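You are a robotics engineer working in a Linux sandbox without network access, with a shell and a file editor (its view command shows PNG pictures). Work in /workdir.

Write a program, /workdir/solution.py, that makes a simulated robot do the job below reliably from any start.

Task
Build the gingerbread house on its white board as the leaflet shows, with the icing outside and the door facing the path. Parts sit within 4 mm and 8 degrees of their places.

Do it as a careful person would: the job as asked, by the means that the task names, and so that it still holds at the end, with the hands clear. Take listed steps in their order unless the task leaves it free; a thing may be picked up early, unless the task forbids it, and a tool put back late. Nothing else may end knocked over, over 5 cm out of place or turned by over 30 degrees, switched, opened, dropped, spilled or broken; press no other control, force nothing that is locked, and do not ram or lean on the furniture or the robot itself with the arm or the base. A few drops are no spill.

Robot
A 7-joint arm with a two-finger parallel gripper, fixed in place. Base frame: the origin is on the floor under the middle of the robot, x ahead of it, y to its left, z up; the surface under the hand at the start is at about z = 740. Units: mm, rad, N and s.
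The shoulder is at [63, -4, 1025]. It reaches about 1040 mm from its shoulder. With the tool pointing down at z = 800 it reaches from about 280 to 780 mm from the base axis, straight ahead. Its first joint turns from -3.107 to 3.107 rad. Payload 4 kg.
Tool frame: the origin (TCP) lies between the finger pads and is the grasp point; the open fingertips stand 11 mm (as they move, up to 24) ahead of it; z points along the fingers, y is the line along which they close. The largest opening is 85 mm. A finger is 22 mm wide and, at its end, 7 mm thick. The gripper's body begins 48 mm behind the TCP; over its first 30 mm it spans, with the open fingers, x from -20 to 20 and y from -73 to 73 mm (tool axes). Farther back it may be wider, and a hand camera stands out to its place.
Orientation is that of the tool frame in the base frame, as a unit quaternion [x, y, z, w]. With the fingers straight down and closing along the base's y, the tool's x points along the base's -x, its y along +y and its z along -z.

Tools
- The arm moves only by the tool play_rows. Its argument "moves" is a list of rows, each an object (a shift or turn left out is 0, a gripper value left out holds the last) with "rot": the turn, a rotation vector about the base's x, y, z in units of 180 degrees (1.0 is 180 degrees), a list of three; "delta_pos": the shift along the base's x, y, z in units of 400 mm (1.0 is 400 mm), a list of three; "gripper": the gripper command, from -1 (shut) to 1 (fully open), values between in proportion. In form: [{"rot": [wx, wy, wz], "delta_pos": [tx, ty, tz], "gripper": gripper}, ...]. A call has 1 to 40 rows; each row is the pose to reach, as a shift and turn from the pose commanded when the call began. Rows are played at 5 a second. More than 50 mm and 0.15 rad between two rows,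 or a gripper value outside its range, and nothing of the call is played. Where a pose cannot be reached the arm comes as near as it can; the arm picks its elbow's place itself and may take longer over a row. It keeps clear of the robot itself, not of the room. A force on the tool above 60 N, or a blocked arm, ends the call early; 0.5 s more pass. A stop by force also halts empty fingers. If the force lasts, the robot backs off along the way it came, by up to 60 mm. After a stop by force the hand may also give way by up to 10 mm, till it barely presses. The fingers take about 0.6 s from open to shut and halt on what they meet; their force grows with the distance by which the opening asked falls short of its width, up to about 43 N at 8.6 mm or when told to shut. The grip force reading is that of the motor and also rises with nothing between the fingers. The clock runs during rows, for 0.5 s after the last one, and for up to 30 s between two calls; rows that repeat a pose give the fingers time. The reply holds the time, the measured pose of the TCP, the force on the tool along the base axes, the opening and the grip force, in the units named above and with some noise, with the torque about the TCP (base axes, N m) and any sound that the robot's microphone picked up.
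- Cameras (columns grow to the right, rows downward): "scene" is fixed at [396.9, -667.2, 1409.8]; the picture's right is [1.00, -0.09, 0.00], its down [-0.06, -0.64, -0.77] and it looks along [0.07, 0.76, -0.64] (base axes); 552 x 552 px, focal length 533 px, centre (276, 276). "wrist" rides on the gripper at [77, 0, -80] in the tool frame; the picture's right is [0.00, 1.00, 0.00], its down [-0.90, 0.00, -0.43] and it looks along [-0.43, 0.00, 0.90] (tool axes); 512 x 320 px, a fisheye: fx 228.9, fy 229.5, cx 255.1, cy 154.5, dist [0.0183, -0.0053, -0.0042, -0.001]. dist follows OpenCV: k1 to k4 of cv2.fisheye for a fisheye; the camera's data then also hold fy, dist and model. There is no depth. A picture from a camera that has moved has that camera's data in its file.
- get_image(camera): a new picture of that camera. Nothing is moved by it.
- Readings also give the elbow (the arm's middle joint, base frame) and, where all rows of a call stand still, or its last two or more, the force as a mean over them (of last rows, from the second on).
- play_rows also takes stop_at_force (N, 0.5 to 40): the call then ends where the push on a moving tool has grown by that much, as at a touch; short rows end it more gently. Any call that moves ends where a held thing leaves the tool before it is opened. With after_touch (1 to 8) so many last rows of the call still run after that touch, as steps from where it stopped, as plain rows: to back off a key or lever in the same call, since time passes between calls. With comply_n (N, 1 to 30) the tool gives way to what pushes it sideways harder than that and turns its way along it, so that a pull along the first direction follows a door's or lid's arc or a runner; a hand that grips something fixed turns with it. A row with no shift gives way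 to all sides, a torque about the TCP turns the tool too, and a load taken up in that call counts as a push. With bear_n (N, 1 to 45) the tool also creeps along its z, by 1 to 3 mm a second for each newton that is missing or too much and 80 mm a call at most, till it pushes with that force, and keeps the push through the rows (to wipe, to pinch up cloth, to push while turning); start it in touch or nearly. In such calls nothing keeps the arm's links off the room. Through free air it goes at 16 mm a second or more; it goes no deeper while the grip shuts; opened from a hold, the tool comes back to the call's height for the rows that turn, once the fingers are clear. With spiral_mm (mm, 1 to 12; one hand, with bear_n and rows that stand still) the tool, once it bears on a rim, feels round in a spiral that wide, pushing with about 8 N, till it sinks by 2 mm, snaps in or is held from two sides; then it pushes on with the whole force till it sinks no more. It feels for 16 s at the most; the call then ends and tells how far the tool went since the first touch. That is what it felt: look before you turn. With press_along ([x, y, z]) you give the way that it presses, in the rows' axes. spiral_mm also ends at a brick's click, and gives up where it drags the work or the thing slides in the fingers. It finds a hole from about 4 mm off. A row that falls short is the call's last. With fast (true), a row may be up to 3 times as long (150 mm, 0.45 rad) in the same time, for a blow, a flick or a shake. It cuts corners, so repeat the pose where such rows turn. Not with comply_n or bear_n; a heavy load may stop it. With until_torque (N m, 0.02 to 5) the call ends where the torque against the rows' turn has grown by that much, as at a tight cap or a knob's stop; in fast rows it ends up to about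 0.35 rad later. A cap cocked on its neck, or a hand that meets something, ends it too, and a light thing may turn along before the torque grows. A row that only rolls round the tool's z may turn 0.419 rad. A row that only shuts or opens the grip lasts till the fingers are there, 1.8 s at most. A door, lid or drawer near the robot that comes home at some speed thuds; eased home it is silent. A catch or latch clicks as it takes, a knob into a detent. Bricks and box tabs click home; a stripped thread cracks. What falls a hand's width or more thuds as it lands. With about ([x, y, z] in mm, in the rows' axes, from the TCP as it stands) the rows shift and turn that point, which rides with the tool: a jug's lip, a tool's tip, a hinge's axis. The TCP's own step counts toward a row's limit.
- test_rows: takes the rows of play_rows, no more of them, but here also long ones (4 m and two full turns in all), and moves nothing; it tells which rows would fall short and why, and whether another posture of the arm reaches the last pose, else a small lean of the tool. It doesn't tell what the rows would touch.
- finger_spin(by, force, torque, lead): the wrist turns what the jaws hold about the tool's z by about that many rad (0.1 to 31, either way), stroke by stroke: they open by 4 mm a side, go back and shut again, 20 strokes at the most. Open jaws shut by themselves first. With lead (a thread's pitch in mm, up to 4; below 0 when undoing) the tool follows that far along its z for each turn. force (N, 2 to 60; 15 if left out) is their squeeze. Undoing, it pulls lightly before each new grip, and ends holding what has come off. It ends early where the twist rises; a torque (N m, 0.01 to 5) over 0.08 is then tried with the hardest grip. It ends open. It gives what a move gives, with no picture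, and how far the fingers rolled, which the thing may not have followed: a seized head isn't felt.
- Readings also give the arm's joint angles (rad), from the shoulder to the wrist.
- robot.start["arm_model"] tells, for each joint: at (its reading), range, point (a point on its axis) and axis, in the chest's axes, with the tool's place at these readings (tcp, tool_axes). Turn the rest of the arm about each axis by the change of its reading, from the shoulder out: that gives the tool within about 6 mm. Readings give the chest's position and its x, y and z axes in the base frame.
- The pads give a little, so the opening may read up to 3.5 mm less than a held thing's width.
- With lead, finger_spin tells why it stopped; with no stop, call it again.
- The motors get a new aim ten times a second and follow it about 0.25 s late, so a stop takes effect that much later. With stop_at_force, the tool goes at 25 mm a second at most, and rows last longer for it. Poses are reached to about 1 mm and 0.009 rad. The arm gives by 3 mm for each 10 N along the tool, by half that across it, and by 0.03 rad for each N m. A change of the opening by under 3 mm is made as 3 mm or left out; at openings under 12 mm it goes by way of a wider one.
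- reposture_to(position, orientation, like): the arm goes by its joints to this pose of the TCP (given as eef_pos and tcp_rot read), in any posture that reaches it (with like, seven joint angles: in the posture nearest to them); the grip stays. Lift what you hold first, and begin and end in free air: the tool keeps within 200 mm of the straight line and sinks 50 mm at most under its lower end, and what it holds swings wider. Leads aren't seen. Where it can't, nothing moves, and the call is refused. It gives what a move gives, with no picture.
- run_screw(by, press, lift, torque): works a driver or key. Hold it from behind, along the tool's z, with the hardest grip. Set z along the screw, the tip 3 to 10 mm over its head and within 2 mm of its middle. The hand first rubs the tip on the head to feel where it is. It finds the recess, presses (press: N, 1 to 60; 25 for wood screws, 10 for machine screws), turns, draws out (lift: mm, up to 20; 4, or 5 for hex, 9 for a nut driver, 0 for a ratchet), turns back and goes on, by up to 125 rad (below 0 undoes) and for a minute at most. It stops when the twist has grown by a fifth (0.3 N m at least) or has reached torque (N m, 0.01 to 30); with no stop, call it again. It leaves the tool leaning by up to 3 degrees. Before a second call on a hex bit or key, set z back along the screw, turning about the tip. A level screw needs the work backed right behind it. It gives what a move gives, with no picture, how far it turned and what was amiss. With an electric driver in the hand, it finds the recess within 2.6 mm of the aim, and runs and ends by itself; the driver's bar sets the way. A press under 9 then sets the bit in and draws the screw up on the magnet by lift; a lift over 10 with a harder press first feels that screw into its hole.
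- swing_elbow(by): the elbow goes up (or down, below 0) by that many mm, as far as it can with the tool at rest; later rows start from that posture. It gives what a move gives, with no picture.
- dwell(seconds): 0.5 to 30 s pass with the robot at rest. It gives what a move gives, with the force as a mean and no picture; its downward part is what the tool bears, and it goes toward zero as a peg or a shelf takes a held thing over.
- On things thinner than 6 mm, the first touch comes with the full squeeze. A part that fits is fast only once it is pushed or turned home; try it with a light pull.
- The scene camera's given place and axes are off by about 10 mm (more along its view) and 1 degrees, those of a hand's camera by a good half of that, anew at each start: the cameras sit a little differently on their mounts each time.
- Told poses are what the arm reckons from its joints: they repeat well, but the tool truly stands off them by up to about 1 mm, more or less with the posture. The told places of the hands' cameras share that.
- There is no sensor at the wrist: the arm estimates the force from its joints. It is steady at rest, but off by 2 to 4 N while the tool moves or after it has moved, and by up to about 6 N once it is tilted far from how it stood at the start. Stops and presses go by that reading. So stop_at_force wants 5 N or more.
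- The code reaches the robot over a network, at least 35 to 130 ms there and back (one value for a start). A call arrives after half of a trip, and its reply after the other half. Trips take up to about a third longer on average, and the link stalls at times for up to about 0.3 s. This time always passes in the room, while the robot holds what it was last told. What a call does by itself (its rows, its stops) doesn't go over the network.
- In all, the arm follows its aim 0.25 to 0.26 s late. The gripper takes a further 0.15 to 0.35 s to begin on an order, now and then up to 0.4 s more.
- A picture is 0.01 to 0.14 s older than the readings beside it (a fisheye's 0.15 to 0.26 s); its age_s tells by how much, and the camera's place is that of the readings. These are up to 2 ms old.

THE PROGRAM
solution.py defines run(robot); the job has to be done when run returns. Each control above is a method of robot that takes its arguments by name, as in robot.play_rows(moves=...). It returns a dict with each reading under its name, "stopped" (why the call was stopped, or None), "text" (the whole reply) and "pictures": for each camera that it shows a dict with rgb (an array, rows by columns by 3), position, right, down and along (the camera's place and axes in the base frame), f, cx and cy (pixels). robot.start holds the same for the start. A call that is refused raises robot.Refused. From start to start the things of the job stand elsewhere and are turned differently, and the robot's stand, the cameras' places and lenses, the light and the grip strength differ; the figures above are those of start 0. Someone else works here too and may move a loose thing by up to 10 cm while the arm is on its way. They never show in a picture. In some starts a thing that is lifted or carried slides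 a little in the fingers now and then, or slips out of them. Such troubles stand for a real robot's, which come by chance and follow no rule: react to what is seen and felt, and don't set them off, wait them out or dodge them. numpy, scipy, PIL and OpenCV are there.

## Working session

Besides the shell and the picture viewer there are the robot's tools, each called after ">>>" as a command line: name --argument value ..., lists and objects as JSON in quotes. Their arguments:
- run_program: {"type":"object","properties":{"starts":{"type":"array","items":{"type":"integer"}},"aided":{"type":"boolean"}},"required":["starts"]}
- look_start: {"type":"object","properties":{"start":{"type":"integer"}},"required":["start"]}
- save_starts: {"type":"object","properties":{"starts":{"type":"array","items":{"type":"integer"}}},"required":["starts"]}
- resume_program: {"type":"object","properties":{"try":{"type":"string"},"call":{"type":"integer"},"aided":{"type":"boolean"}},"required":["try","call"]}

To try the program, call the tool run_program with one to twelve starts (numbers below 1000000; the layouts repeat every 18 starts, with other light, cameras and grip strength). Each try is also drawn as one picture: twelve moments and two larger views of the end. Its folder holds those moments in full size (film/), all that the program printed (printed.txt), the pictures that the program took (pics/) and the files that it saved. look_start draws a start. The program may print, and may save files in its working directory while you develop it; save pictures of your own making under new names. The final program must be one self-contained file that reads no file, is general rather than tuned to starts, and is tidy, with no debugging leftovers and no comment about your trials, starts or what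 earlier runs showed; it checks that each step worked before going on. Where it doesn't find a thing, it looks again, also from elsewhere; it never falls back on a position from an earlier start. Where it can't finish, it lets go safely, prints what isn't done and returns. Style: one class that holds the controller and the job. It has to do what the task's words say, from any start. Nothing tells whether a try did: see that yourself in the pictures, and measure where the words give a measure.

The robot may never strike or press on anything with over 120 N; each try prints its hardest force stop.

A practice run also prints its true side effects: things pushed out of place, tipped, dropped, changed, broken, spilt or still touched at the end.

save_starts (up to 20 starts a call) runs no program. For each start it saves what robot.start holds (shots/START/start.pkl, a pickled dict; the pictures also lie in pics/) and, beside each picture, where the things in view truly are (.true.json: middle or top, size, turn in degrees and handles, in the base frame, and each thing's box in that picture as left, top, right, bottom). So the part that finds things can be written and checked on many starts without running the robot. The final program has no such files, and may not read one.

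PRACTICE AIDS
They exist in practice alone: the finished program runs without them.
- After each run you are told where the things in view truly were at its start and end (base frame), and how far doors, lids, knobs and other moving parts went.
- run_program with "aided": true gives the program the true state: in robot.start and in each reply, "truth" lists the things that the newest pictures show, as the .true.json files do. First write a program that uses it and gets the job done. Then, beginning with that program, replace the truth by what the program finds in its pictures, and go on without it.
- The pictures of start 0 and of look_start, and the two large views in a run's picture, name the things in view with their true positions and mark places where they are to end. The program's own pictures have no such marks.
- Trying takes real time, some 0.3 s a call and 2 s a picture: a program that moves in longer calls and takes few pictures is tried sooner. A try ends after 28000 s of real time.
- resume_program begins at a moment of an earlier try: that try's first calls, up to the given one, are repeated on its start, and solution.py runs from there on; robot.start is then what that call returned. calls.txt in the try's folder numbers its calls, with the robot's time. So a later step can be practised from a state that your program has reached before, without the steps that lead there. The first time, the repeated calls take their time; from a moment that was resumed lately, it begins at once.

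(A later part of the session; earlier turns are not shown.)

```bash
cd /workdir && sed -n 1330,1790p ginger.py
```

```text
        def free(spots, *left_out):
            points = self.obstacles(part, *left_out)[:, :2]
            return [spot for spot in spots if np.linalg.norm(points - spot[:2], axis=1).min() > radius + 8]

        table = free(filter(self.well_inside, np.array(box(range(440, 801, 30), range(-330, 481, 30), [TABLE]))))
        table.sort(key=lambda spot: np.linalg.norm(spot - self.where(part)[:3, 3]))
        return table[::len(table) // count + 1] + [
            spot for holder in self.holders
            for spot in free(placed(holder.local, np.array(box([0], (-60, -20, 20, 60), [0]))), holder)]

    def stands(self, part):
        """Seats in which a part can be gripped anew, in groups: free origins, then standing, then lying."""
        kind = [other for other in self.parts if other.name == part.name]
        origins = [self.origins[other.number] for other in kind if other.number in self.origins]
        yield [(holder, seat @ pose(yaw=yaw)) for holder, seat in origins for yaw in (0, 180)[:1 + part.tumbled]
               if not any(near(self.where(holder) @ seat, self.where(other), 20, 10 if other.tumbled else 181)
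                          for other in kind)]
        if part.tumbled:
            spots = self.free_spots(part, part.shape.radius)
            for turns in (part.stands, part.lies):
                yield [(None, pose(*spot, yaw=yaw) @ resting(part.shape, turn, 0))
                       for spot, yaw, turn in itertools.product(spots, range(0, 360, 45), turns)]

    def pinches(self, part, source):
        """Ways to get a finger under a fallen part's edge, the easiest first: the open and the shut hand's pose."""
        others, own, found = self.obstacles(part), placed(source, part.shape.cloud), []
        for edge, angle, skew, spin in itertools.product(part.edges, range(0, 41, 10), range(-50, 51, 25), (0, 180)):
            under = edge @ pose(pitch=180 * ((source @ edge)[2, 2] > 0))
            hand = pose(yaw=skew) @ pose(y=-12, roll=-90) @ pose(yaw=spin)
            entry = under @ pose(z=3.5, roll=angle) @ pose(z=3 - PINCH / 2) @ hand
            inward = [source @ entry @ pose(z=-back) for back in (0, 15, 30, 45)]
            upward = [pose(z=height) @ inward[0] for height in (15, 40, 65, 90)]
            price = max(map(strain, (inward[0], inward[-1], upward[-1]))) + angle + abs(skew) / 2
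            if (np.isfinite(price) and self.room(inward[0], own, PINCH) > 1.5
                    and all(self.room(tool, others, PINCH) > 3 for tool in inward + upward)):
                normal = np.abs(edge[:3, 2])
                found.append(SimpleNamespace(
                    price=price, edge=edge, entry=entry, tool=under @ hand, pads=pose(z=18), width=7, release=18,
                    hover=45, slack=np.r_[2 - 1.7 * normal, 0.5 + 1.5 * normal], rim=True, target=0))
        return sorted(found, key=lambda pinch: pinch.price)

    def landing(self, part, pinch):
        """A tool pose at which a pinched part stands on its far edge, icing up, and the hand can draw back; or None."""
        points, found = self.obstacles(part), []
        load = SimpleNamespace(shape=part.shape, local=np.linalg.inv(pinch.tool))
        flat, *leans = (resting(part.shape, pose(roll=-slope) @ np.linalg.inv(pinch.edge), 0)
                        for slope in (0, 25, 33, 45))
        for spot, yaw in itertools.product(self.free_spots(part, 45, 60), range(0, 360, 30)):
            frame = pose(*spot, yaw=yaw)
            gap = gap_to(part.shape, placed(np.linalg.inv(frame @ flat), points[points[:, 2] > spot[2] + 3]))
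            for rank, lean in enumerate(leans if gap > 8 else []):
                tool = frame @ lean @ pinch.tool
                way = [tool, tool @ pose(z=-45), pose(z=15) @ tool, pose(z=40) @ tool]
                found.append((max(map(strain, way)) + 10 * rank + np.linalg.norm(spot[:2]) / 6 - gap, way))
        for price, way in sorted(found, key=lambda entry: entry[0]):
            if (np.isfinite(price) and all(self.room(tool, points, 46) > 5 for tool in way[:2])
                    and all(self.room(tool, points, 7, load) > 12 for tool in way[2:])):
                return way[0]
        return None

    def drags(self, part):
        """Spots to which a lying part's middle can be slid and where it can be gripped, the nearest first."""
        points, middle = self.obstacles(part), placed(part.local, part.shape.centre)
        points = points[points[:, 2] > placed(part.local, part.shape.corners)[:, 2].min() + 4]
        headings = [pose(yaw=heading)[:3, 0] for heading in range(0, 360, 15)]
        margin = min(gap_to(part.shape, placed(np.linalg.inv(part.local), points)), 4) - 1.5
        for length in range(15, 241, 15):
            headings = [heading for heading in headings if gap_to(
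                part.shape, placed(np.linalg.inv(part.local), points - length * heading)) > margin]
            for heading in sorted(headings, key=lambda heading: heading[:2] @ (middle[:2] - SURVEY[0])):
                goal, spot = pose(*length * heading) @ part.local, middle + length * heading
                if length % 30 == 0 and self.well_inside(spot) and (
                        self.plan(part, [goal], goal, 2 * ROOMY) or self.pinches(part, goal)):
                    yield spot

    def stroke(self, part, spot):
        """The tool poses by which the shut fingers press on a part's middle and take it to a spot, or None."""
        inverse, points, found = np.linalg.inv(part.local), self.obstacles(part), []
        top = placed(part.local, part.shape.centre) + 100 * VERTICAL
        top[2] -= cast(part.shape, placed(inverse, top), -inverse[None, :3, 2])[0][0]
        shift = (spot - top)[:2]
        for yaw, tilt in itertools.product(range(0, 360, 15), range(-45, 46, 15)):
            tool = pose(*top, yaw=yaw) @ DOWN @ pose(pitch=tilt) @ pose(11 * np.sign(tilt), z=-FINGERTIP)
            way = [pose(z=30) @ tool, tool] + straight(tool, pose(*shift + 10 * unit(shift)) @ tool, 8)
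            found.append((max(strain(way[k]) for k in (0, 1, -1)) + abs(abs(tilt) - 15), way))
        return next((way for price, way in sorted(found, key=lambda entry: entry[0])
                     if np.isfinite(price) and all(self.room(tool, points, 0) > 3 for tool in way)), None)

    # Handling

    def reach(self, part, grasp):
        """Brings the open fingers round a part; if it wasn't where it was thought to be, finds it anew."""
        self.set_opening(grasp.gap)
        loose = part.parent or part
        before = loose.local
        if self.approach(loose, lambda: above(self.where(part), grasp.hover) @ grasp.tool):
            if part.parent:
                self.review([self.picture], part)
                self.fit([self.picture], [(part, part.play)], (5, 3, 2))
            tool, clear = (above(self.where(part), height) @ grasp.tool for height in (0, grasp.hover))
            if self.move(clear) and self.move(tool, 5, stop_at_force=8) and self.check(loose):
                if near(tool, self.where(part) @ grasp.tool, 3, 4):
                    return True
            self.move(clear, 8)
        self.find(loose)
        if part.parent and near(before, loose.local, 5, 3):
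            part.lost = placed(self.where(part), part.shape.centre)
            self.recover(part, [(part.parent, part.seat)])
        return False

    def grip(self, part, grasp):
        """Closes the fingers on a part, and sets it straight if it leans; tells whether it is in them."""
        if not self.reach(part, grasp):
            return False
        if part.name == "roof" and not grasp.rim:
            self.set_opening(23)
            frame, self.opening = self.where(part), grasp.grip
            self.play([frame @ pose(z=1.2 * k) @ grasp.tool for k in range(2, 8)])
            part.local = part.local @ pose(z=offset(frame, self.hand.local @ np.linalg.inv(grasp.tool))[2] - 2)
        self.set_opening(grasp.grip)
        if part.parent and self.misplaced(part) and rise(part.seat, part.anchor) < 3.5:
            self.move(self.where(part.parent) @ part.seat @ grasp.tool, 1.5, stop_at_force=15)
            part.local = part.seat
        pinch = grasp.tool @ grasp.pads
        error = offset(pinch, np.linalg.inv(self.where(part)) @ self.hand.local @ grasp.pads)
        self.say("gripped", part, self.reply["finger_gap"], self.reply["gripper_force"], error)
        error *= [1, 0, 1, 1, 1, 1] if grasp.rim or part.name in ("roof", "stick") else FLAT_SLIDE
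        part.parent, part.grasp, part.lifted = self.hand, grasp, False
        part.local = part.anchor = grasp.pads @ np.linalg.inv(pinch @ nudge(error))
        self.check(None)
        part.anchor, part.gripped, part.lifted = part.local, part.local, True
        return part.parent is self.hand

    def take(self, part, grasp, origin):
        """Lifts a part clear of its origin; one that slides too far in the fingers is set down again."""
        if grasp.entry is not None:
            return self.pinch_up(part, grasp)
        if not self.grip(part, grasp):
            return False
        source = self.where(origin[0]) @ origin[1]
        up = source[:3, 2] if source[2, 2] > 0.97 else VERTICAL
        self.move(pose(*up * LIFT) @ self.hand.local, 8)
        if not self.check(None):
            return False
        if part.name == "roof" or grasp.rim:
            part.anchor = part.local
        if (self.where(part) - source)[:3, 3] @ up > LIFT - grasp.spare:
            return True
        if self.sink(part, *origin) or self.put(part, *origin):
            self.release(part, *origin)
        return False

    def over(self, part, holder, seat, height, aside=0):
        """The tool pose that has the held part some height short of a seat."""
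        return above(self.where(holder) @ pose(y=-aside) @ seat, height) @ np.linalg.inv(part.local)

    def sink(self, part, holder, seat):
        """Lowers a held part into a seat, by feel if it has slid, and stirs it on the rim; tells whether it is home."""
        def short():
            return rise(self.where(holder) @ seat, self.where(part))

        for radius in (1, 1.8, None):
            slid = rise(self.hand.local @ part.anchor, self.hand.local @ part.gripped)
            self.move(self.over(part, holder, seat, -1 - slid * (slid > 3)), 1.5, stop_at_force=9)
            if short() > 2.5 or part.name == "stick":
                self.check(holder)
            if part.parent is not self.hand:
                return False
            self.say("sunk", part, offset(self.where(holder) @ seat, self.where(part)), self.reply["force"])
            if short() < 2.5 or short() > part.foot + 2 or radius is None or holder is None:
                return short() < (2.5 if radius and holder else 6)
            circle = arc(0, 0, radius, 0, 720, 17, squash=0.7)
            self.play([self.over(part, holder, seat @ pose(x, y), short() - 1.5 - 0.2 * k)
                       for k, (x, y) in enumerate(circle)], stop_at_force=16)

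    def put(self, part, holder, seat, aside=0):
        """Brings a held part home into a seat, aiming a little to either side if need be; tells whether it is there."""
        for seat in [seat @ pose(y=side * part.play[1]) for side in (0, 1.5, -1.5, 0)]:
            aim = functools.partial(self.over, part, holder, seat, part.foot + 25, aside)
            if not self.approach(holder, aim):
                if part.parent is not self.hand or holder is None or not self.route(aim()):
                    return False
                self.find(holder)
                continue
            if holder is self.board and part.name in ("wall", "door gable", "roof") and any(
                    self.misplaced(other) for other in self.family(holder)[1:]):
                return False
            self.move(self.over(part, holder, seat, part.foot + 25), 1.5)
            if self.move(self.over(part, holder, seat, part.foot + 4), 4, stop_at_force=8) and self.check(holder):
                self.say("entry", part, offset(self.where(holder) @ seat, self.where(part)))
                self.move(self.over(part, holder, seat, part.foot + 3), 1.5)
                if self.sink(part, holder, seat):
                    return True
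            if part.parent is not self.hand:
                return False
            self.move(self.over(part, holder, seat, part.foot + 25), 8)
        return False

    def release(self, part, holder, seat):
        """Lets go of a part in its seat, backs off till the fingers may shut, and looks whether it has stayed."""
        part.lost = placed(self.where(part), part.shape.centre)
        self.settle(part, holder, seat)
        own = placed(self.where(part), part.shape.cloud)
        for height in part.grasp.hover + np.arange(0, 61, 10):
            clear = pose(*way_up(self.where(part)) * height) @ self.hand.local
            if self.room(clear, own, 0) > 15 * part.grasp.rim:
                break
        self.set_opening(part.grasp.release)
        self.move(clear, 10)
        if self.check(part.parent or part) and (part.parent is None or self.present(part)):
            part.lost = None
        else:
            self.recover(part, [(holder, seat)])

    def seated(self, part):
        """Tells whether a part is at its seat; it takes two views from different sides to be sure of that."""
        def shown(roll):
            if not (self.viewpoint(self.where(part)[:2, 3], 280, roll, part) and self.check(part.parent)):
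                self.picture = self.find(part.parent)
            return self.present(part)

        roll = self.reply["joint angles"][6]
        return shown(roll) and any(shown(roll - np.copysign(turn, roll)) for turn in (1.6, 3.1))

    def recover(self, part, seats):
        """Looks for a part that has left the fingers: in these seats, and then wherever it may have fallen."""
        self.set_opening(max(self.opening, part.gap))
        for holder, seat in sorted(seats, key=lambda s: np.linalg.norm((self.where(s[0]) @ s[1])[:3, 3] - part.lost)):
            self.settle(part, holder, seat)
            if part.parent and self.seated(part):
                part.lost = None
                return
        self.rummage(part, part.lost)

    def shift(self, holder, part, place):
        """Slides a holder a little, by a part that stands in it, to bring a part or its place within reach."""
        handles = [other for other in self.parts
                   if holder and other.parent is holder and other.name in ("wall", "door gable", "window gable")]
        for goal in self.shifts(holder, part, place) if handles and not holder.shifted else []:
            plans = [(self.plan(handle, [goal @ handle.seat]), handle) for handle in handles]
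            plans = sorted((entry for entry in plans if entry[0]), key=lambda entry: entry[0].price)
            for grasp, handle in plans[:1]:
                self.say("shift", holder, holder.local, goal, handle, grasp.price)
                if self.grip(handle, grasp):
                    way = straight(self.hand.local, goal @ np.linalg.inv(holder.local) @ self.hand.local, 2.5, 1)
                    self.play(way + way[-1:], stop_at_force=25)
                    holder.local, holder.shifted = self.where(handle) @ np.linalg.inv(handle.seat), True
                    self.release(handle, holder, handle.seat)
                return True
        return False

    def carry(self, part, grasp, holder, seat, aside=0):
        """One try at taking a part to a seat; if that fails, the part is left where it came from."""
        self.say("carry", part, grasp.price, grasp.tool, self.where(holder) @ seat)
        origin = (part.parent, part.seat) if part.parent else (None, part.local)
        if part.name == "roof" and not part.tumbled:
            origin = self.tray, np.linalg.inv(self.tray.local) @ part.local
        self.origins.setdefault(part.number, origin)
        seats = [origin]
        if self.take(part, grasp, origin):
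            seats.insert(0, (holder, seat @ pose(yaw=part.turns[grasp.target])))
            for (holder, seat), side_step in zip(seats, (aside, 0)):
                if part.parent is self.hand and self.put(part, holder, seat, side_step):
                    self.release(part, holder, seat)
        if part.parent is self.hand:
            raise RuntimeError(f"the {part.name} goes neither into its place nor back")
        if part.local is None:
            self.recover(part, seats)

    def relay(self, part, place, margin):
        """Moves a part to a seat from which the arm gets on better with it; tells whether there is one."""
        goals = self.targets(part, self.board, place)
        for rank, seats in enumerate(self.stands(part)):
            frames, ways = [self.where(holder) @ seat for holder, seat in seats], []
            for frame, (holder, seat) in zip(frames, seats):
                grasp = len(ways) < 12 and self.plan(part, [frame], margin=margin)
                onward = grasp and self.plan(part, goals, frame)
                if grasp and not onward and part.name == "roof":
                    onward = next(iter(self.pinches(part, frame)), None)
                if onward or (grasp and rank == 0 and part.tumbled):
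                    ways.append((grasp.price + getattr(onward, "price", 500), grasp, holder, seat))
            if ways:
                self.carry(part, *min(ways, key=lambda way: way[0])[1:])
                return True
            goals += frames[:16]
        return False

    def slot_in(self, part):
        """Pinches a leaning part by an edge and takes it back to an origin; tells whether there is a way to do that."""
        pinches, points = self.pinches(part, part.local) if part.parent is None else [], self.obstacles(part)
        for pinch, (holder, seat) in itertools.product(pinches, next(self.stands(part))):
            tools = [above(self.where(holder) @ seat, height) @ pinch.tool for height in (0, 20, 40)]
            if part.name != "roof" and all(
                    np.isfinite(strain(tool)) and self.room(tool, points, pinch.release) > ROOMY for tool in tools):
                self.carry(part, pinch, holder, seat)
                return True
        return False

    def lay_flat(self, part):
        """Pinches a fallen part by an edge and lays it down flat; tells whether there is a way to do that."""
        for pinch in self.pinches(part, part.local)[:12] if part.parent is None else []:
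            landing = self.landing(part, pinch)
            if landing is not None:
                self.say("lay_flat", part, pinch.price, part.local, part.local @ pinch.entry, landing)
                if self.pinch_up(part, pinch):
                    self.set_down(part, landing)
                self.rummage(part, part.lost)
                return True
        return False

    def pinch_up(self, part, pinch):
        """Slips a finger under a part's edge, shuts and lifts it; tells whether it has come along."""
        part.lost, before = placed(part.local, part.shape.centre), pinch.entry @ pose(z=-45)
        part.edges = [edge for edge in part.edges if edge is not pinch.edge]
        self.set_opening(PINCH)
        ready = self.travel(part.local @ before, halt=True) and self.check(part) and self.travel(part.local @ before)
        if not (ready and self.move(part.local @ pinch.entry, 4, stop_at_force=8)):
            self.move(self.hand.local @ pose(z=-45 * ready), 8)
            part.local = None
            return False
        self.set_opening(0)
        self.say("pinched", self.reply["finger_gap"], self.reply["force"])
        self.move(pose(z=90) @ self.hand.local, 5)
        self.say("lifted", self.reply["finger_gap"], self.reply["force"])
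        part.parent, part.grasp, part.lifted = self.hand, pinch, False
        part.local = part.anchor = np.linalg.inv(pinch.tool)
        if not self.check(None):
            return False
        self.fit([self.picture] + self.side_view(), [(part, 2 * pinch.slack)], (10, 7, 4, 2))
        self.say("in hand", offset(part.anchor, part.local))
        part.anchor, part.gripped, part.lifted = part.local, part.local, True
        return True

    def set_down(self, part, landing):
        """Sets a pinched part on its far edge, and draws the lower finger out from under it."""
        self.approach(None, lambda: pose(z=40) @ landing)
        if part.parent is self.hand:
            self.lower()
            self.set_opening(46)
            part.lost = placed(self.where(part), part.shape.centre)
            self.move(self.hand.local @ pose(z=-45), 5, stop_at_force=10)

    def drag(self, part):
        """Slides a fallen part into the open under the fingertips; tells whether there is a way to do that."""
        for spot in itertools.islice(self.drags(part), 12) if part.parent is None and part.local[2, 2] < 0.7 else ():
            if self.stroke(part, spot):
                for _ in range(4):
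                    way = self.stroke(part, spot)
                    if way and np.linalg.norm((placed(part.local, part.shape.centre) - spot)[:2]) > 8:
                        self.say("drag", part, part.local, spot, way[1])
                        self.slide(way)
                        self.rummage(part, spot)
                return True
        return False

    def slide(self, way):
        """Sets the shut fingers down at the start of a stroke, and follows it with a light push."""
        self.set_opening(0)
        if self.travel(way[0]):
            self.move(way[1], 3, stop_at_force=6)
            self.play(way[1:2] * 4 + way[1:], bear_n=6, press_along=[0, 0, -1])
            self.say("slid", self.reply["force"], offset(way[-1], self.hand.local))
            self.move(pose(z=30) @ self.hand.local, 8)

    # The job

    def install(self, part, place, aside):
        """One try at taking a part to its place, or at bringing the two within the arm's reach."""
        for margin in (ROOMY, TIGHT)[:1 + part.tumbled]:
            grasp = self.plan(part, self.targets(part, self.board, place), margin=margin)
            if grasp:
                self.carry(part, grasp, self.board, place, aside)
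            if (grasp or self.shift(part.parent, part, place) or (part.name == "roof" and self.lay_flat(part))
                    or self.relay(part, place, margin) or self.slot_in(part) or self.lay_flat(part)):
                return
        if not (self.drag(part) or self.plan(part, [self.where(part)]) and self.shift(self.board, part, place)):
            raise RuntimeError(f"the arm can't take the {part.name} to its place")

    def straighten(self):
        """Sets right the parts on the board that lean or aren't right down."""
        for _ in range(3):
            for part in self.family(self.board)[1:]:
                grasp = self.misplaced(part) and self.plan(part, [self.board.local @ part.seat])
                if grasp:
                    self.say("straighten", part, offset(part.seat, part.anchor), grasp.price)
                    if self.grip(part, grasp):
                        if rise(self.board.local @ part.seat, self.where(part)) > 3.5:
                            self.move(self.over(part, self.board, part.seat, part.foot + 3), 1.5, stop_at_force=15)
                            self.sink(part, self.board, part.seat)
                        self.release(part, self.board, part.seat)
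                    elif part.local is None:
                        self.recover(part, [(self.board, part.seat)])

    def carry_out(self, name, places, aside):
        """Does one step of the leaflet."""
        for _ in range(7 * len(places) + 1):
            self.straighten()
            kind = [part for part in self.parts if part.name == name]
            taken = [part.seat[:3, 3] for part in kind if part.parent is self.board]
            free = [place for place in places if not any(np.allclose(place[:3, 3], spot) for spot in taken)]
            if not free:
                return
            self.install(*self.easiest([part for part in kind if part.parent is not self.board], free), aside)
        raise RuntimeError(f"the {name} doesn't get to its place")

    def inspect(self):
        """Looks the house over from above and from the side; tells whether all is as it should be."""
        if not (self.viewpoint(placed(self.board.local, np.array([0, -30, 0])), 300) and self.check(self.board)):
            self.picture = self.find(self.board)
        pictures, doubtful = [self.picture] + self.side_view(), []
        for part in self.parts:
            self.review(pictures, part)
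            share = self.support(pictures, part, [part.seat @ pose(*step) for step in 10 * np.eye(3)])
            self.say("inspect", part, share)
            if share < 0.4 and part.name in ("roof", "chimney", "tree", "stick"):
                doubtful.append(part)
        for part in doubtful:
            part.lost = placed(self.where(part), part.shape.centre)
            self.recover(part, [(self.board, part.seat)])
        return not self.undone()

    def undone(self):
        return [part.name for part in self.parts
                if part.parent is not self.board or part.lost is not None or self.misplaced(part)]

    def let_go(self):
        """Sets a held part down on a free spot, far from the table's edge in case it topples, and goes up."""
        part = self.held()
        if part:
            hand, middle = self.hand.local, placed(self.where(part), part.shape.centre)
            middle[2] = self.underside(hand, self.reply["finger_gap"], part) - 40
            spots = self.free_spots(part, part.shape.radius)
            for spot in sorted(spots, key=lambda spot: np.linalg.norm((spot[:2] - [640, 0]) * [4, 1])):
                if self.travel(pose(*spot - middle) @ hand) or self.reply["stopped"]:
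                    break
            self.lower()
            self.set_opening(part.gap + 17)
            part.parent = part.local = None
        self.move(raised(self.hand.local, max(1000 - self.hand.local[2, 3], 30)), 15, stop_at_force=15)

    def build(self):
        try:
            if self.rack.local is None:
                self.survey()
            for _ in range(3):
                for step in STEPS:
                    self.carry_out(*step)
                if self.inspect():
                    break
        except Exception as reason:
            print(f"Stopped: {reason}.")
            self.let_go()
        print("Not done: " + ", ".join(self.undone()) + "." if self.undone() else "The house is built.")


def run(robot):
    HouseBuilder(robot).build()
```

```bash
cd /workdir && ls runs | tail -40 | tr '\n' ' '; echo; ls runs/061 runs/061_start6 2>/dev/null | head -40; cat sl.sh; cat dev.py; cat dev_wrapper.py
```

```text
051_start11 051_start14 051_start16 051_start3 051_start5 051_start8 052_start33 053_start33 054_start33 055_start9 056_start11 057_start1 057_start13 057_start16 057_start2 057_start3 057_start5 058_start110 058_start111 058_start112 058_start113 058_start114 058_start115 058_start116 058_start117 058_start118 058_start119 058_start120 058_start121 059_start0 059_start10 059_start15 059_start4 059_start6 059_start8 060_start10 061_start0 061_start15 061_start4 061_start6 
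runs/061_start6:
calls.txt
dev.txt
film
film.png
log.pkl
pics
printed.txt
solution.py
#!/bin/bash
# sl.sh RUN_start from-pattern
awk "/$2/{f=1} f" runs/$1/dev.txt | grep -v "  side\|iced\|TEXT" | sed 's/ real=.*//; s/stopped in row \([0-9]*\): the force.*tool got/F\1/; s/  */ /g' | cut -c1-${3:-140}
import ginger,pickle,traceback,sys,time,copy,os,json,glob
import numpy as np
from ginger import *
from truth import NAMES,tpose
np.set_printoptions(suppress=True,precision=2,linewidth=200)
def p6(T): return np.r_[T[:3,3],Rotation.from_matrix(T[:3,:3]).as_euler('xyz',degrees=True)]
class Counted:
    def __init__(s,robot): s._r=robot; s.n=0; s.start=robot.start; s.Refused=robot.Refused
    def __getattr__(s,k):
        f=getattr(s._r,k)
        def g(**kw):
            s.n+=1; o=f(**kw)
            for line in o.get('text','').split('\n'):
                if any(w in line.lower() for w in('sound','heard','thud','click','crack','left','slip')) : print('   TEXT',s.n,line[:200])
            return o
        return g
class Dev(HouseBuilder):
    def __init__(s,robot):
        s.cfg=json.load(open('/workdir/sabotage.json')) if os.path.exists('/workdir/sabotage.json') else {}; s.hit=set(); s.rng=np.random.default_rng()
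        s.log=[];s.truth=None;s.t0=time.time();s.last={}
        super().__init__(Counted(robot))
    def state(s):
        return [(None if t.parent is None else getattr(t.parent,'number',-1),t.local) for t in s.things],{k:(e.local,e.white) for k,e in s.eyes.items()},s.bias.copy(),s.pinch.local,s.opening,[(t.seat,t.anchor) for t in s.things],{k:(getattr(h,'number',None),l) for k,(h,l) in s.origins.items()}
    def look(s,camera='wrist'):
        o=s.robot.get_image(camera=camera); d=o['pictures'][camera]
        f=sys._getframe(1); h=s.held()
        while f.f_code.co_name=='check': f=f.f_back
        pic=s.develop(camera,d)
        d=dict(d); d['rgb']=np.asarray(d['rgb'],np.uint8)
        s.log.append(dict(tag=f.f_code.co_name,call=s.robot.n,camera=camera,data=d,truth=o.get('truth'),reply={k:v for k,v in s.reply.items() if k not in('pictures','truth')},state=s.state(),lifted=getattr(h,'lifted',False)))
        if camera=='wrist' or f.f_code.co_name!='side_view': print(f"#{len(s.log)-1} c{s.robot.n} t={s.reply['clock']:.0f} {f.f_code.co_name} {camera} real={time.time()-s.t0:.0f} q={np.array(s.reply['joint angles']).round(1)}")
        for t in camera=='wrist' and o.get('truth') or []:
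            n=NAMES.get(t['name'])
            if n is None: continue
            c=[x for x in s.things if x.name==n and s.where(x) is not None]
            if not c or n=='leaflet': continue
            x=min(c,key=lambda x:np.linalg.norm(placed(s.where(x),x.shape.centre)-t['centre']))
            e=placed(s.where(x),x.shape.centre)-t['centre']
            if x is h or np.linalg.norm(e)>4 and np.linalg.norm(e-s.last.get(x.number,0))>2: print('     TRUTH',n,t['centre'],t['yaw'],t['tilt'],'mine-true',e.round(1))
            s.last[x.number]=e
        return pic
    def put(s,part,holder,seat,aside=0):
        cfg=s.cfg
        if holder is s.board and part.name in cfg.get('kinds',[]) and part.number not in s.hit:
            s.hit.add(part.number)
        else: return super().put(part,holder,seat,aside)
        if cfg.get('fly'):
            legs=s.route(s.over(part,holder,seat,part.foot+25,aside))
            if legs:
                k=min(int(s.rng.integers(1,cfg['fly'])),len(legs[0])-1); s.say('SABOTAGE',part,k,len(legs[0]))
                here=s.hand.local; way=legs[0][:k+4]; way=way+way[-1:]*2
                rows=[{"delta_pos":((g[:3,3]-here[:3,3])/400).tolist(),"rot":(Rotation.from_matrix(g[:3,:3]@here[:3,:3].T).as_rotvec()/np.pi).tolist(),"gripper":2*(s.opening if i<k else part.grasp.width+7)/85-1} for i,g in enumerate(way)]
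                s.note(s.robot.play_rows(moves=rows)); s.play([s.hand.local]*5); s.check(None)
                if part.parent is not s.hand: return False
        else:
            a=s.rng.uniform(0,6.28); r=s.rng.uniform(0,cfg.get('side',0)); h=s.rng.uniform(50,75)
            s.say('SABOTAGE',part,r,h)
            s.move(pose(z=h)@s.hand.local,20)
            if r>.1: s.move(pose(r*np.cos(a),r*np.sin(a))@s.hand.local,20)
            o=s.opening; s.set_opening(min(part.grasp.gap+8,85)); s.move(pose(z=15)@s.hand.local,20); s.set_opening(o)
            s.check(None)
            if part.parent is not s.hand: return False
        return super().put(part,holder,seat,aside)
    def sink(s,part,holder,seat):
        if holder is s.board and part.name in s.cfg.get('over',[]) and part.name not in s.hit and (s.rng.random()<.5 or any(p.name==part.name and p.parent is s.board for p in s.parts) or sum(p.name==part.name for p in s.parts)==1):
            s.hit.add(part.name)
            h=s.rng.uniform(15,45); s.say('SABOTAGE over',part,h)
            s.move(s.over(part,holder,seat,part.foot+h),20)
            o=s.opening; s.set_opening(part.grasp.width+4); s.set_opening(o)
            s.check(None)
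            if part.parent is not s.hand: return False
        return super().sink(part,holder,seat)
    def grasps(s,part):
        for g in super().grasps(part):
            if part.name=='stick' and s.cfg.get('lean') and g.price>70 and abs(g.tool[2,1])>.1: g.price-=120
            yield g
    def carry_out(s,name,places,aside):
        if name not in s.cfg.get('steps',[name]): return
        super().carry_out(name,places,aside)
        if name==s.cfg.get('until'): raise RuntimeError('enough')
    def say(s,*w):
        o=[]
        for x in w:
            if isinstance(x,SimpleNamespace): o.append(x.name)
            elif isinstance(x,np.ndarray) and x.shape==(4,4): o.append(str(p6(x)))
            elif isinstance(x,np.ndarray) and x.shape==(6,): o.append(str(np.r_[x[:3],np.degrees(x[3:])]))
            elif isinstance(x,float): o.append(f'{x:.2f}')
            elif isinstance(x,list): o.append(str(np.array(x)))
            else: o.append(str(x).replace('\n',' | '))
        print('  ',*o)
def run(robot):
    out=sys.stdout; sys.stdout=open('dev.txt','w',buffering=1)
    b=Dev(robot)
    if robot.start['clock']>1:
        r,i=json.load(open('/workdir/resume.json'))
        e=pickle.load(open(f'/workdir/runs/{r}/log.pkl','rb'))[i]
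        th,eyes,b.bias,b.pinch.local,b.opening,more,orig=e['state']; b.origins={k:(None if h is None else b.things[h],l) for k,(h,l) in orig.items()}; b.robot.n=e['call']
        for t,(p,l),(t.seat,t.anchor) in zip(b.things,th,more): t.parent=None if p is None else b.hand if p==-1 else b.things[p]; t.local=l
        for k,(l,w) in eyes.items(): b.eyes[k].local=l; b.eyes[k].white=w
        for t in b.parts: t.lifted=True; t.tumbled=t.parent is None and t.number in b.origins
    try:
        if os.path.exists('/workdir/hook.py'): exec(open('/workdir/hook.py').read(),dict(globals(),b=b,robot=b.robot))
        else: b.build()
    except Exception: traceback.print_exc(file=sys.stdout); b.look()
    b.look('scene')
    pickle.dump(b.log,open('log.pkl','wb'))
    sys.stdout.flush(); sys.stdout=out
    print(*[l for l in open('dev.txt').read().split('\n') if l[:1] not in '# '][-3:])
import sys
sys.path.insert(0,'/workdir')
from dev import run
```

```bash
cd /workdir && sed -n 654,680p ginger.py; cat mkfinal.py; cat dbg.py; cat summ.py
```

```text
        """How far each mark moves across itself, in pixels, for a step in each freedom of a thing or camera."""
        pull = np.stack([((project(marks.picture, marks.points + 0.01 * axis) - marks.pixels) * marks.across).sum(1)
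                         for axis in np.eye(3)], 1) / 0.01
        if item is self.pinch:
            frame = marks.picture.tool
            sign = (marks.owners == self.held().number) * ((frame[:3, 3] - marks.points) @ frame[:3, 1]) / 100
        elif item.name in self.eyes:
            frame, sign = marks.picture.told @ item.local, np.full(len(pull), -1.0 * (marks.picture.eye is item))
        else:
            frame = self.where(item, marks.picture)
            sign = 1.0 * np.isin(marks.owners, [kin.number for kin in self.family(item)])
        turn = np.cross(marks.points - frame[:3, 3], pull)
        return np.c_[pull @ frame[:3, :3], turn @ frame[:3, :3]] * sign[:, None]

    def fit(self, pictures, free, reaches=(6, 3, 2)):
        """Moves things and cameras till their edges meet those in the pictures.

        Each entry of free is a thing or camera with the spreads of its six freedoms, in mm and degrees.
        Returns, for each, the share of its marks that was met; 0 where too few are in view.
        """
        spreads = np.concatenate([np.r_[spread[:3], np.radians(spread[3:])] for _, spread in free]) + 1e-6
        origins = [item.local for item, _ in free]
        numbers = {kin.number for item, _ in free for kin in self.family(item) if item.name not in self.eyes}
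        if free[0][0].name in self.eyes:
            numbers |= {thing.number for thing in self.things if thing is not self.leaflet}
        things = [thing for thing in self.things if thing.number in numbers and self.where(thing) is not None]
        for reach in reaches:
import re,ast,sys
s=open('ginger.py').read()
s=s.replace('''    def say(self, *words):
        pass

''','')
s=s.replace('''            if self.rack.local is None:
                self.survey()
''','''            self.survey()
''')
s=re.sub(r'\n *self\.say\(.*\)(?=\n)','',s)
assert 'say(' not in s
t=ast.parse(s)
out=sys.argv[1] if len(sys.argv)>1 else 'final.py'
open(out,'w').write(s)
print(out,len(s.split('\n')),'lines; too long:',[i+1 for i,l in enumerate(s.split('\n')) if len(l)>120])
# unused locals / names
for f in ast.walk(t):
    if isinstance(f,ast.FunctionDef):
        st={n.id for n in ast.walk(f) if isinstance(n,ast.Name) and isinstance(n.ctx,ast.Store)}|{a.arg for a in f.args.args}
        ld={n.id for n in ast.walk(f) if isinstance(n,ast.Name) and isinstance(n.ctx,ast.Load)}
        u=st-ld-{'_','self'}
        if u: print('unused in',f.name,u)
        if len(re.findall(r'\b'+f.name+r'\b',s))<2 and f.name not in('run','__init__'): print('never called',f.name)
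for n in t.body:
    if isinstance(n,ast.Assign):
        for x in ast.walk(n.targets[0]):
            if isinstance(x,ast.Name) and len(re.findall(r'\b'+x.id+r'\b',s))<2: print('unused const',x.id)
import pickle,glob,sys
from ginger import *
import ginger
from truth import *
np.set_printoptions(suppress=True,precision=2,linewidth=200)
def p6(T): return np.r_[T[:3,3],Rotation.from_matrix(T[:3,:3]).as_euler('xyz',degrees=True)]
def o6(x): return np.r_[x[:3],np.degrees(x[3:])]
def draw(m,pic,things=None,s=3,crop=None,reach=2):
    im=np.clip(pic.rgb[...,::-1]*200,0,255).astype(np.uint8); im=cv2.resize(im,None,fx=s,fy=s,interpolation=cv2.INTER_CUBIC)
    if things is None: things=[t for t in m.things if m.where(t) is not None]
    k=m.marks(pic,things,reach) if things else None
    if k is not None:
        met=(k.merit*(np.abs(k.spot)<1)).max(1)>0.2
        for p,tr,ok in zip(k.pixels,k.trust,met):
            cv2.circle(im,tuple((((p+.5)*s-.5)*16).astype(int)),int(16*1.2),(255,0,0) if not ok else (0,255,255) if tr<1 else (0,200,0),-1,cv2.LINE_AA,4)
    if crop: im=im[int(crop[1]*s):int(crop[3]*s),int(crop[0]*s):int(crop[2]*s)]
    return im
def sheet(ims,nc,name='v/a.png'):
    H=max(i.shape[0] for i in ims);W=max(i.shape[1] for i in ims)
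    ims=[np.pad(i,((0,H-i.shape[0]),(0,W-i.shape[1]),(0,0))) for i in ims]
    while len(ims)%nc: ims.append(ims[0]*0)
    cv2.imwrite(name,np.vstack([np.hstack(ims[i:i+nc]) for i in range(0,len(ims),nc)]))
class R: pass
class Q(HouseBuilder):
    def say(s,*w):
        o=[]
        for x in w:
            if isinstance(x,SimpleNamespace): o.append(x.name)
            elif isinstance(x,np.ndarray) and x.shape==(4,4): o.append(str(p6(x)))
            elif isinstance(x,np.ndarray) and x.shape==(6,): o.append(str(o6(x)))
            elif isinstance(x,float): o.append(f'{x:.2f}')
            elif isinstance(x,list): o.append(str(np.array(x)))
            else: o.append(str(x))
        print('  ',*o)
def blank(s=0):
    r=R(); r.start=pickle.load(open(f'/workdir/shots/{s}/start.pkl','rb')); return Q(r)
def world(s,truth=True):
    m=blank(s); T=layout(s)
    if truth:
        for t in m.things:
            if t.parent is None and t.name in T: t.local=T[t.name].pop(0)
    m.p0={k:m.develop(k,v) for k,v in m.robot.start['pictures'].items()}
    return m
def load(run,start=None):
    return pickle.load(open(glob.glob(f"/workdir/runs/{run:03d}_start{start if start is not None else chr(42)}/log.pkl")[0],"rb"))
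def restore(m,e,state=True):
    m.note(e['reply'])
    th,eyes,mount=e['state'][:3]
    if state:
        for t,(p,l) in zip(m.things,th):
            t.parent=None if p is None else m.hand if p==-1 else m.things[p]; t.local=l
        for k,(l,w) in eyes.items(): m.eyes[k].local=l; m.eyes[k].white=w
    if state and len(e['state'])>5:
        m.bias=mount.copy()
        for t,(t.seat,t.anchor) in zip(m.things,e['state'][5]): pass
    elif state:
        for t in m.things: t.seat=t.anchor=t.local
    if state and len(e['state'])>3: m.pinch.local,m.opening=e['state'][3:5]
    return m.develop(e['camera'],e['data'])
def show(run,start,idx,nc=2,s=2,over=True,crop=None):
    L=load(run,start); m=blank(0); ims=[]
    for i in idx:
        p=restore(m,L[i]); ims.append(draw(m,p,None if over else [],s=s,crop=crop)); cv2.putText(ims[-1],str(i),(5,25),0,.8,(0,255,255),2)
    sheet(ims,nc)
if __name__=='__main__':
    a=sys.argv; idx=[int(x) for x in a[3].split(',')]
    show(int(a[1]),int(a[2]),idx,nc=2 if len(idx)<=4 else 3,s=2 if len(idx)<=4 else 1.25,over=len(a)<5)
import sys,glob,re
for f in sorted(glob.glob(f'runs/{int(sys.argv[1]):03d}_start*/dev.txt'),key=lambda f:int(re.findall(r'start(\d+)',f)[0])):
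    if len(sys.argv)>2 and re.findall(r'start(\d+)',f)[0] not in sys.argv[2].split(','): continue
    print('==',f); out=[]
    for l in open(f):
        w=l.split(); n=re.findall(r'-?\d+\.?\d*(?:e[-+]\d+)?',l)
        if not w: continue
        if w[0]=='SABOTAGE': out.append('\n  DROP '+l.split('SABOTAGE')[1].rsplit(' ',2)[0].strip()+':')
        elif w[0]=='tumbled': out.append('T(none)' if 'None' in l else 'T('+','.join(str(round(float(x))) for x in n[:6])+')')
        elif w[0]=='carry' and out: out.append('c%d'%float(n[0]))
        elif w[0] in('pinched','lay_flat','shift','drag','straighten','dropped','unwind'): out.append(w[0])
        elif w[0]=='no': out.append('noroute')
        elif w[0]=='short' and 'None' not in l: out.append('STOP')
        elif w[0] in('Stopped:','The','Traceback'): out.append('\n  '+l.strip())
    print(*out)
```

```bash
cd /workdir && for f in runs/*/dev.txt; do if ! grep -q SABOTAGE $f; then grep -B12 "dropped" $f | grep -E "^#|dropped" | grep -B1 dropped | grep -v "^--" | awk -v f=$f '/^#/{t=$4} /dropped/{print f, t, $0}'; fi; done | sed 's/runs.//; s/.dev.txt//' | column -c 200; echo; ls runs/*/dev.txt | wc -l; grep -L SABOTAGE runs/*/dev.txt | wc -l
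```

```text
150
82bash: column: command not found
```

```bash
cd /workdir && ./sl.sh 061_start6 "SABOTAGE" 170 | head -150
```

```text
 SABOTAGE stick 3 12
#12 c29 t=88 put wrist
 TRUTH stick [655.0, -193.0, 781.0] -80.0 0 mine-true [ 7.3 -119.1 -0.4]
 dropped stick
#13 c32 t=92 shown wrist
 track tray 0.85 0.81 [ 0.77 -0.91 -0.49 -0.02 -0. -0.1 ]
 choose stick [0.63] False [ 0.31 -0.31 0.03 -0.57 0.7 -0. ]
 choose stick [nan] False [0. 0. 0. 0. 0. 0.]
 present stick 0.81 0.90 [ 0.24 -0.16 0.02 -0.53 0.73 -0. ]
#15 c35 t=101 shown wrist
 track tray 0.90 0.75 [-0.91 0.01 0.19 0.04 -0.06 -0.42]
 choose stick [0.73] False [ 0.48 0.23 0.02 0.53 -0.41 0. ]
 choose stick [0.62] False [ 0.04 -0.05 0. -0.73 -0.23 -0. ]
 present stick 0.91 0.84 [ 0.41 0.36 0. 0.58 -0.47 -0. ]
 carry stick 0.05 [ -0. 0. 76.5 180. 0. 150. ] [567.49 -35.59 749.38 0.02 0.06 18.99]
#17 c38 t=106 approach wrist
 track tray 0.90 0.76 [0.3 0.93 0.5 0.11 0.22 0.39]
 choose stick [0.71] False [ 0.02 0.03 0.04 0.27 0.26 -0. ]
#18 c41 t=110 reach wrist
 track tray 0.85 0.73 [ 0.4 -0.03 0.9 -0.07 -0.23 0.14]
 gripped stick 16.10 9.80 [-0.11 0.49 0.05 -0.14 0.08 -0.04]
#19 c43 t=113 grip wrist
 TRUTH stick [655.0, -194.0, 781.0] -80.0 1 mine-true [0.1 0.7 0.9]
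#20 c45 t=115 take wrist
 TRUTH stick [655.0, -194.0, 809.0] -80.0 1 mine-true [0.5 0.9 1.1]
 choose stick [0.79] False [-0.97 -0.03 0.39 -0.33 0.58 0. ]
#22 c48 t=119 approach wrist
 TRUTH stick [567.0, -37.0, 908.0] -64.0 1 mine-true [0.1 0.9 0.4]
 track board 0.99 0.77 [ 0.41 -0.46 -0.35 -0.03 0.02 0. ]
 choose stick [0.74] False [ 0.33 -1.55 -1.17 -1.07 0.44 -0. ]
#24 c51 t=123 approach wrist
 TRUTH stick [568.0, -36.0, 818.0] -64.0 1 mine-true [0.2 1.1 1.7]
 track board 1.00 0.68 [ 0.25 0.06 0.36 -0.02 0.07 0.02]
 choose stick [0.79] False [-0.03 -0.67 0.06 -0.78 0.04 -0. ]
#26 c55 t=127 put wrist
 TRUTH stick [568.0, -36.0, 797.0] -64.0 1 mine-true [0.6 0.4 1.2]
 track board 0.99 0.80 [-0.02 -0.09 -0.01 -0.01 0.03 -0.01]
 choose stick [0.88] False [-0.42 -0.74 -0.07 -0.76 0.44 -0. ]
 entry stick [-0.38 0.31 13.77 0.2 0.4 -0.31]
 relax [-1. 1.2 7.1] [ 0.32 -0.45 2.67 0.18 0.29 0.24]
#28 c60 t=134 sink wrist
 TRUTH stick [568.0, -36.0, 785.0] -63.0 1 mine-true [ 0.7 -0.3 1. ]
 track board 0.98 0.74 [ 0.07 -0.08 -0.1 0.02 -0.01 -0.02]
 choose stick [0.81] False [-0.26 -0.56 0.16 -0.62 0.19 -0. ]
 sunk stick [ 0.68 0.14 1.99 -0.07 -0.32 0.2 ] [-0.1 1.2 1.6]
#30 c64 t=138 release wrist
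 track board 0.95 0.77 [-0.24 -0.08 0.12 0.02 -0.11 -0.02]
 choose stick [0.76] False [-0.02 -0.11 0.1 0.33 0.49 -0. ]
 present stick 0.94 0.93 [-0.02 -0.11 0.03 0.4 0.49 -0. ]
 carry stick 1.99 [ 0. -0. 76.5 180. 0. -60. ] [500.24 -59.41 749.51 0. 0.06 18.97]
#32 c69 t=158 approach wrist
 track tray 0.80 0.86 [-0.38 -1.49 2.96 -0.1 0.01 -0.05]
#33 c71 t=160 approach wrist
 track tray 0.82 0.86 [ 0.32 -0.21 -1.12 0.03 -0.03 0.25]
 choose stick [0.79] False [ 0.07 0.11 0.01 0.1 -0.13 -0. ]
#34 c74 t=164 reach wrist
 track tray 0.83 0.83 [-0.57 0.79 -1.75 0.01 -0.12 -0.21]
 gripped stick 16.10 10.30 [ 1.07 0.03 -1.12 0.12 -0.15 -0.49]
#35 c76 t=167 grip wrist
 TRUTH stick [662.0, -313.0, 781.0] -87.0 1 mine-true [-0.5 1.1 0.9]
#36 c78 t=169 take wrist
 TRUTH stick [662.0, -312.0, 809.0] -87.0 1 mine-true [-0.7 0.6 1.2]
 choose stick [0.76] False [ 0.22 -0.26 -0.01 -0.19 -0.25 -0. ]
 SABOTAGE stick 3 18
#38 c82 t=174 put wrist
 TRUTH stick [672.0, -380.0, 747.0] -54.0 87 mine-true [-13.8 111.9 186.5]
 dropped stick
#39 c85 t=180 shown wrist
 TRUTH stick [672.0, -380.0, 747.0] -54.0 87 mine-true [-10.6 68. 35. ]
 choose stick [0.04 0.09 0.21 0.21 0.15 0.15 0.05 0.12 0.06 0.03 0.05 0.03 0.11 0.18] False [-3.48 0.14 -1.02 11.45 4.65 -0.19]
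 track tray 0.55 0.69 [ 0.27 -1.54 -0.07 -0.03 0.06 -0.83]
 choose stick [0.09 0.12 0.16 0.2 0.13 0.16 0.14 0.13 0.15 0.14 0.12 0.11 0.17 0.16] False [-3.83 -0.12 0.64 11.25 5.32 -0.11]
 present stick 0.15 0.49 [-0.13 -0.04 0. 0.22 -0.79 0. ]
#41 c88 t=187 shown wrist
 TRUTH stick [672.0, -380.0, 747.0] -54.0 87 mine-true [-103.8 343.9 37.4]
 choose stick [0.09 0.11 0.23 0.2 0.09 0.18 0.19 0.36 0.28 0.07 0.09 0.17 0.21 0.18] False [ 2.58 0.67 3.04 -11.53 0.48 0.58]
 track board 0.80 0.60 [ 0.66 1.84 -1.21 0.1 -0.15 0. ]
 choose stick [0.67] False [ 0.08 -0.08 0.27 -0.1 0.88 0. ]
 choose stick [0.11 0.15 0.15 0.14 0.14 0.14 0.16 0.22 0.12 0.17 0.11 0.18 0.15 0.27] False [ -3.79 -0.16 -0.62 12.24 -12.52 -0.53]
 present stick 0.26 0.56 [ 0.04 -0.11 -0.03 1.77 0.78 -0. ]
#43 c92 t=198 rummage wrist
 TRUTH stick [672.0, -380.0, 747.0] -54.0 87 mine-true [-103.9 345.8 36.1]
#44 c95 t=214 rummage wrist
 TRUTH stick [672.0, -380.0, 747.0] -54.0 87 mine-true [-103.9 345.8 36.1]
 track tray 0.83 0.69 [ 0.04 3.37 -0.96 -0.06 0.17 0.9 ]
 track rack 0.00 0.00 [ 0. -0. 0.74 0.12 0.03 0. ]
 track board 0.93 0.74 [-1.23 -1.66 0.88 -0.1 0.1 0.37]
 tumbled stick [ 697.84 -357.42 753.95 -96.34 0.52 129.55] 2.19 0.89 [ 697.84 -357.42 753.95 -96.34 0.52 129.55]
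 carry stick 83.43 [ -0. -20.64 42.95 180. 51.34 -90. ] [500.21 -59.46 749.13 0. 0. 19.34]
#46 c99 t=251 approach wrist
 track stick 0.89 0.94 [-1.24 0.14 0.04 0.62 1.53 0.07]
#48 c102 t=254 approach wrist
 track stick 0.91 0.94 [ 0.23 0.05 0.17 0.14 -0.19 -0.01]
#50 c106 t=260 reach wrist
 track stick 0.80 0.79 [ 0.01 0.57 0.5 -1.31 -0.34 -0.04]
 gripped stick 9.30 15.30 [ 1.2 0.12 -0.04 -0.09 -1.49 0.37]
#52 c109 t=263 grip wrist
 TRUTH stick [672.0, -381.0, 747.0] -54.0 87 mine-true [-1.1 0.7 1.9]
#53 c111 t=265 take wrist
 TRUTH stick [672.0, -380.0, 775.0] -54.0 87 mine-true [-1.5 -0.4 1.6]
 choose stick [0.6 0.51 0.37 0.37 0.39 0.31] False [-0.06 -1.13 -0.81 1.38 -0.33 -0. ]
#55 c114 t=274 approach wrist
 TRUTH stick [500.0, -62.0, 908.0] -42.0 10 mine-true [0.4 1.8 1.1]
 track board 0.92 0.71 [ 1.23 -0.33 1.66 0.06 -0.03 -0.69]
 choose stick [0.67] False [-0.61 -1.75 -1.27 1.97 1.5 -0. ]
#57 c117 t=278 approach wrist
 TRUTH stick [500.0, -60.0, 819.0] -43.0 11 mine-true [-0.2 1.2 1.6]
 track board 0.72 0.63 [-1.25 2.44 0.43 -0.16 -0.2 0.63]
 choose stick [0.42 0.37 0.38 0.29 0.37 0.51] False [ -1.84 -0.88 -28.06 0.75 2.12 0. ]
#59 c121 t=284 put wrist
 TRUTH stick [499.0, -58.0, 800.0] -42.0 11 mine-true [0. 1. 0.8]
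 track board 0.79 0.55 [-0.57 0.47 -0.66 -0.1 0.14 0.31]
 choose stick [0.62] False [-0.8 -1.56 -1.36 2.13 1.37 -0. ]
 entry stick [-0.04 -0.12 15.08 0.25 -1.57 -0.16]
 short F6 [0.2 1.5 1.1] [ 8.18 -0.98 6.8 0.06 0.24 -0.39]
#61 c125 t=288 sink wrist
 TRUTH stick [499.0, -58.0, 795.0] -42.0 11 mine-true [1. 1. 0.7]
 track board 0.84 0.48 [ 0.64 0.67 0.16 0.01 0.05 -0.37]
 choose stick [0.72] False [ 0.09 -1.84 -1.29 2.29 0.27 0. ]
 sunk stick [-0.91 0.61 9.53 0.37 0.49 0.17] [0.2 1.5 1.1]
 relax [1.1 2. 7.9] [ 2.9 -0.44 2.67 0.49 0.27 -0.02]
 short F5 [-0.1 1.5 1.5] [ 7.17 -0.23 6.2 -0.01 -0.01 0.14]
#63 c130 t=296 sink wrist
 TRUTH stick [499.0, -57.0, 795.0] -42.0 14 mine-true [-0.1 1.3 -0.4]
 track board 0.82 0.51 [-0.29 0.76 0.22 0. -0.02 -0.03]
 choose stick [0.72] False [ 0.12 -2.34 -0.96 2.82 0.03 -0. ]
 sunk stick [-0.37 -0.02 9.02 0.08 -0.29 0.12] [-0.1 1.5 1.5]
 relax [2.3 3.7 9.2] [ 1.64 0.59 2.93 0.48 0.08 -0.07]
 short F5 [0. 1.8 1.7] [ 5.31 2.47 6.14 0.51 0.12 -0. ]
#65 c135 t=305 sink wrist
 TRUTH stick [496.0, -55.0, 794.0] -43.0 18 mine-true [ 0.2 1.7 -1.2]
 track board 0.87 0.52 [ 0.51 -4.82 -0.42 0.38 0.09 -0.14]
 choose stick [0.72] False [-0.38 -2.79 0.36 3.16 0.26 0. ]
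 sunk stick [ 4.65 -5.8 9.52 0.49 1.27 0.43] [0. 1.8 1.7]
#67 c139 t=310 approach wrist
 TRUTH stick [500.0, -63.0, 820.0] -43.0 18 mine-true [0.3 1.7 0.2]
 choose stick [0.39 0.5 0.11 0.14 0.51 0.49 0.51 0.18 0.11 0.17 0.49 0.44 0.45 0.21] False [-0.14 -0.03 0.63 -0.59 6.63 -0.15]
 track board 0.71 0.60 [ 1.56 2.02 -0.34 -0.31 0.11 -0.89]
 choose stick [0.5 0.38 0.35 0.34 0.4 0.42] False [-0.13 -0.83 2.07 -0.63 0.27 -0. ]
#69 c143 t=318 put wrist
 TRUTH stick [499.0, -60.0, 800.0] -45.0 17 mine-true [1. 1.8 0. ]
 track board 0.79 0.59 [-1.84 1.43 0.42 -0.04 -0.25 1.23]
 choose stick [0.7] False [-0.75 -3.23 0.47 3.2 1.15 0.01]
 entry stick [-1.01 0.7 14.69 -0.74 -0.1 -1.23]
 short F7 [-1. 1.2 1.5] [ 7.83 -0.62 6.01 0.19 0.38 -0.38]
#71 c147 t=322 sink wrist
 TRUTH stick [499.0, -59.0, 794.0] -43.0 19 mine-true [0.5 1.5 1.2]
 track board 0.78 0.56 [ 0.3 1.2 0.47 -0.03 0.11 -0.5 ]
 choose stick [0.72] False [-0.24 -3.23 0.36 3.53 0.5 -0. ]
 sunk stick [-1.49 1.48 9.05 -0.05 0.1 0.32] [-1. 1.2 1.5]
```

```bash
cd /workdir && for f in runs/*/dev.txt; do if ! grep -q SABOTAGE $f; then awk -v f=$f '/^#/{t=$4} /carry/{n++} /dropped/{print f, "carry#" n, t, $2}' $f; fi; done | sed 's/runs.//; s/.dev.txt//' | paste - - -; grep -l "left\|TEXT" runs/*/dev.txt | wc -l; grep -h "TEXT" runs/*/dev.txt | sed 's/[0-9.-]\+/N/g' | sort | uniq -c | sort -rn | head; for r in runs/058_*; do echo $r $(wc -l < $r/calls.txt) $(cat $r/printed.txt | tr '\n' ' '); done
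```

```text
019_start12 carry#2 approach wall	019_start5 carry#6 approach roof	019_start5 carry#7 approach roof
021_start18 carry#1 approach window	021_start18 carry#8 grip roof	021_start25 carry#5 take roof
021_start25 carry#6 approach roof	021_start25 carry#9 approach roof	021_start27 carry#6 approach roof
022_start23 carry#6 approach roof	022_start26 carry#7 approach chimney	022_start27 carry#5 approach roof
022_start31 carry#5 approach roof	023_start26 carry#1 approach chimney	026_start38 carry#6 take roof
026_start40 carry#6 approach roof	026_start45 carry#10 approach stick	026_start48 carry#6 approach roof
032_start50 carry#3 approach wall	032_start51 carry#5 grip roof	032_start59 carry#6 approach roof
032_start60 carry#2 approach wall	049_start107 carry#1 approach window	059_start4 carry#6 approach roof
57
     62    TEXT N heard: thud
     39    TEXT N stopped in row N: the held thing left the tool; the commanded pose is now the measured one
runs/058_start110 355 The house is built.
runs/058_start111 349 The house is built.
runs/058_start112 494 The house is built.
runs/058_start113 373 The house is built.
runs/058_start114 349 The house is built.
runs/058_start115 445 The house is built.
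runs/058_start116 583 The house is built.
runs/058_start117 365 The house is built.
runs/058_start118 347 The house is built.
runs/058_start119 357 The house is built.
runs/058_start120 370 The house is built.
runs/058_start121 352 The house is built.
```

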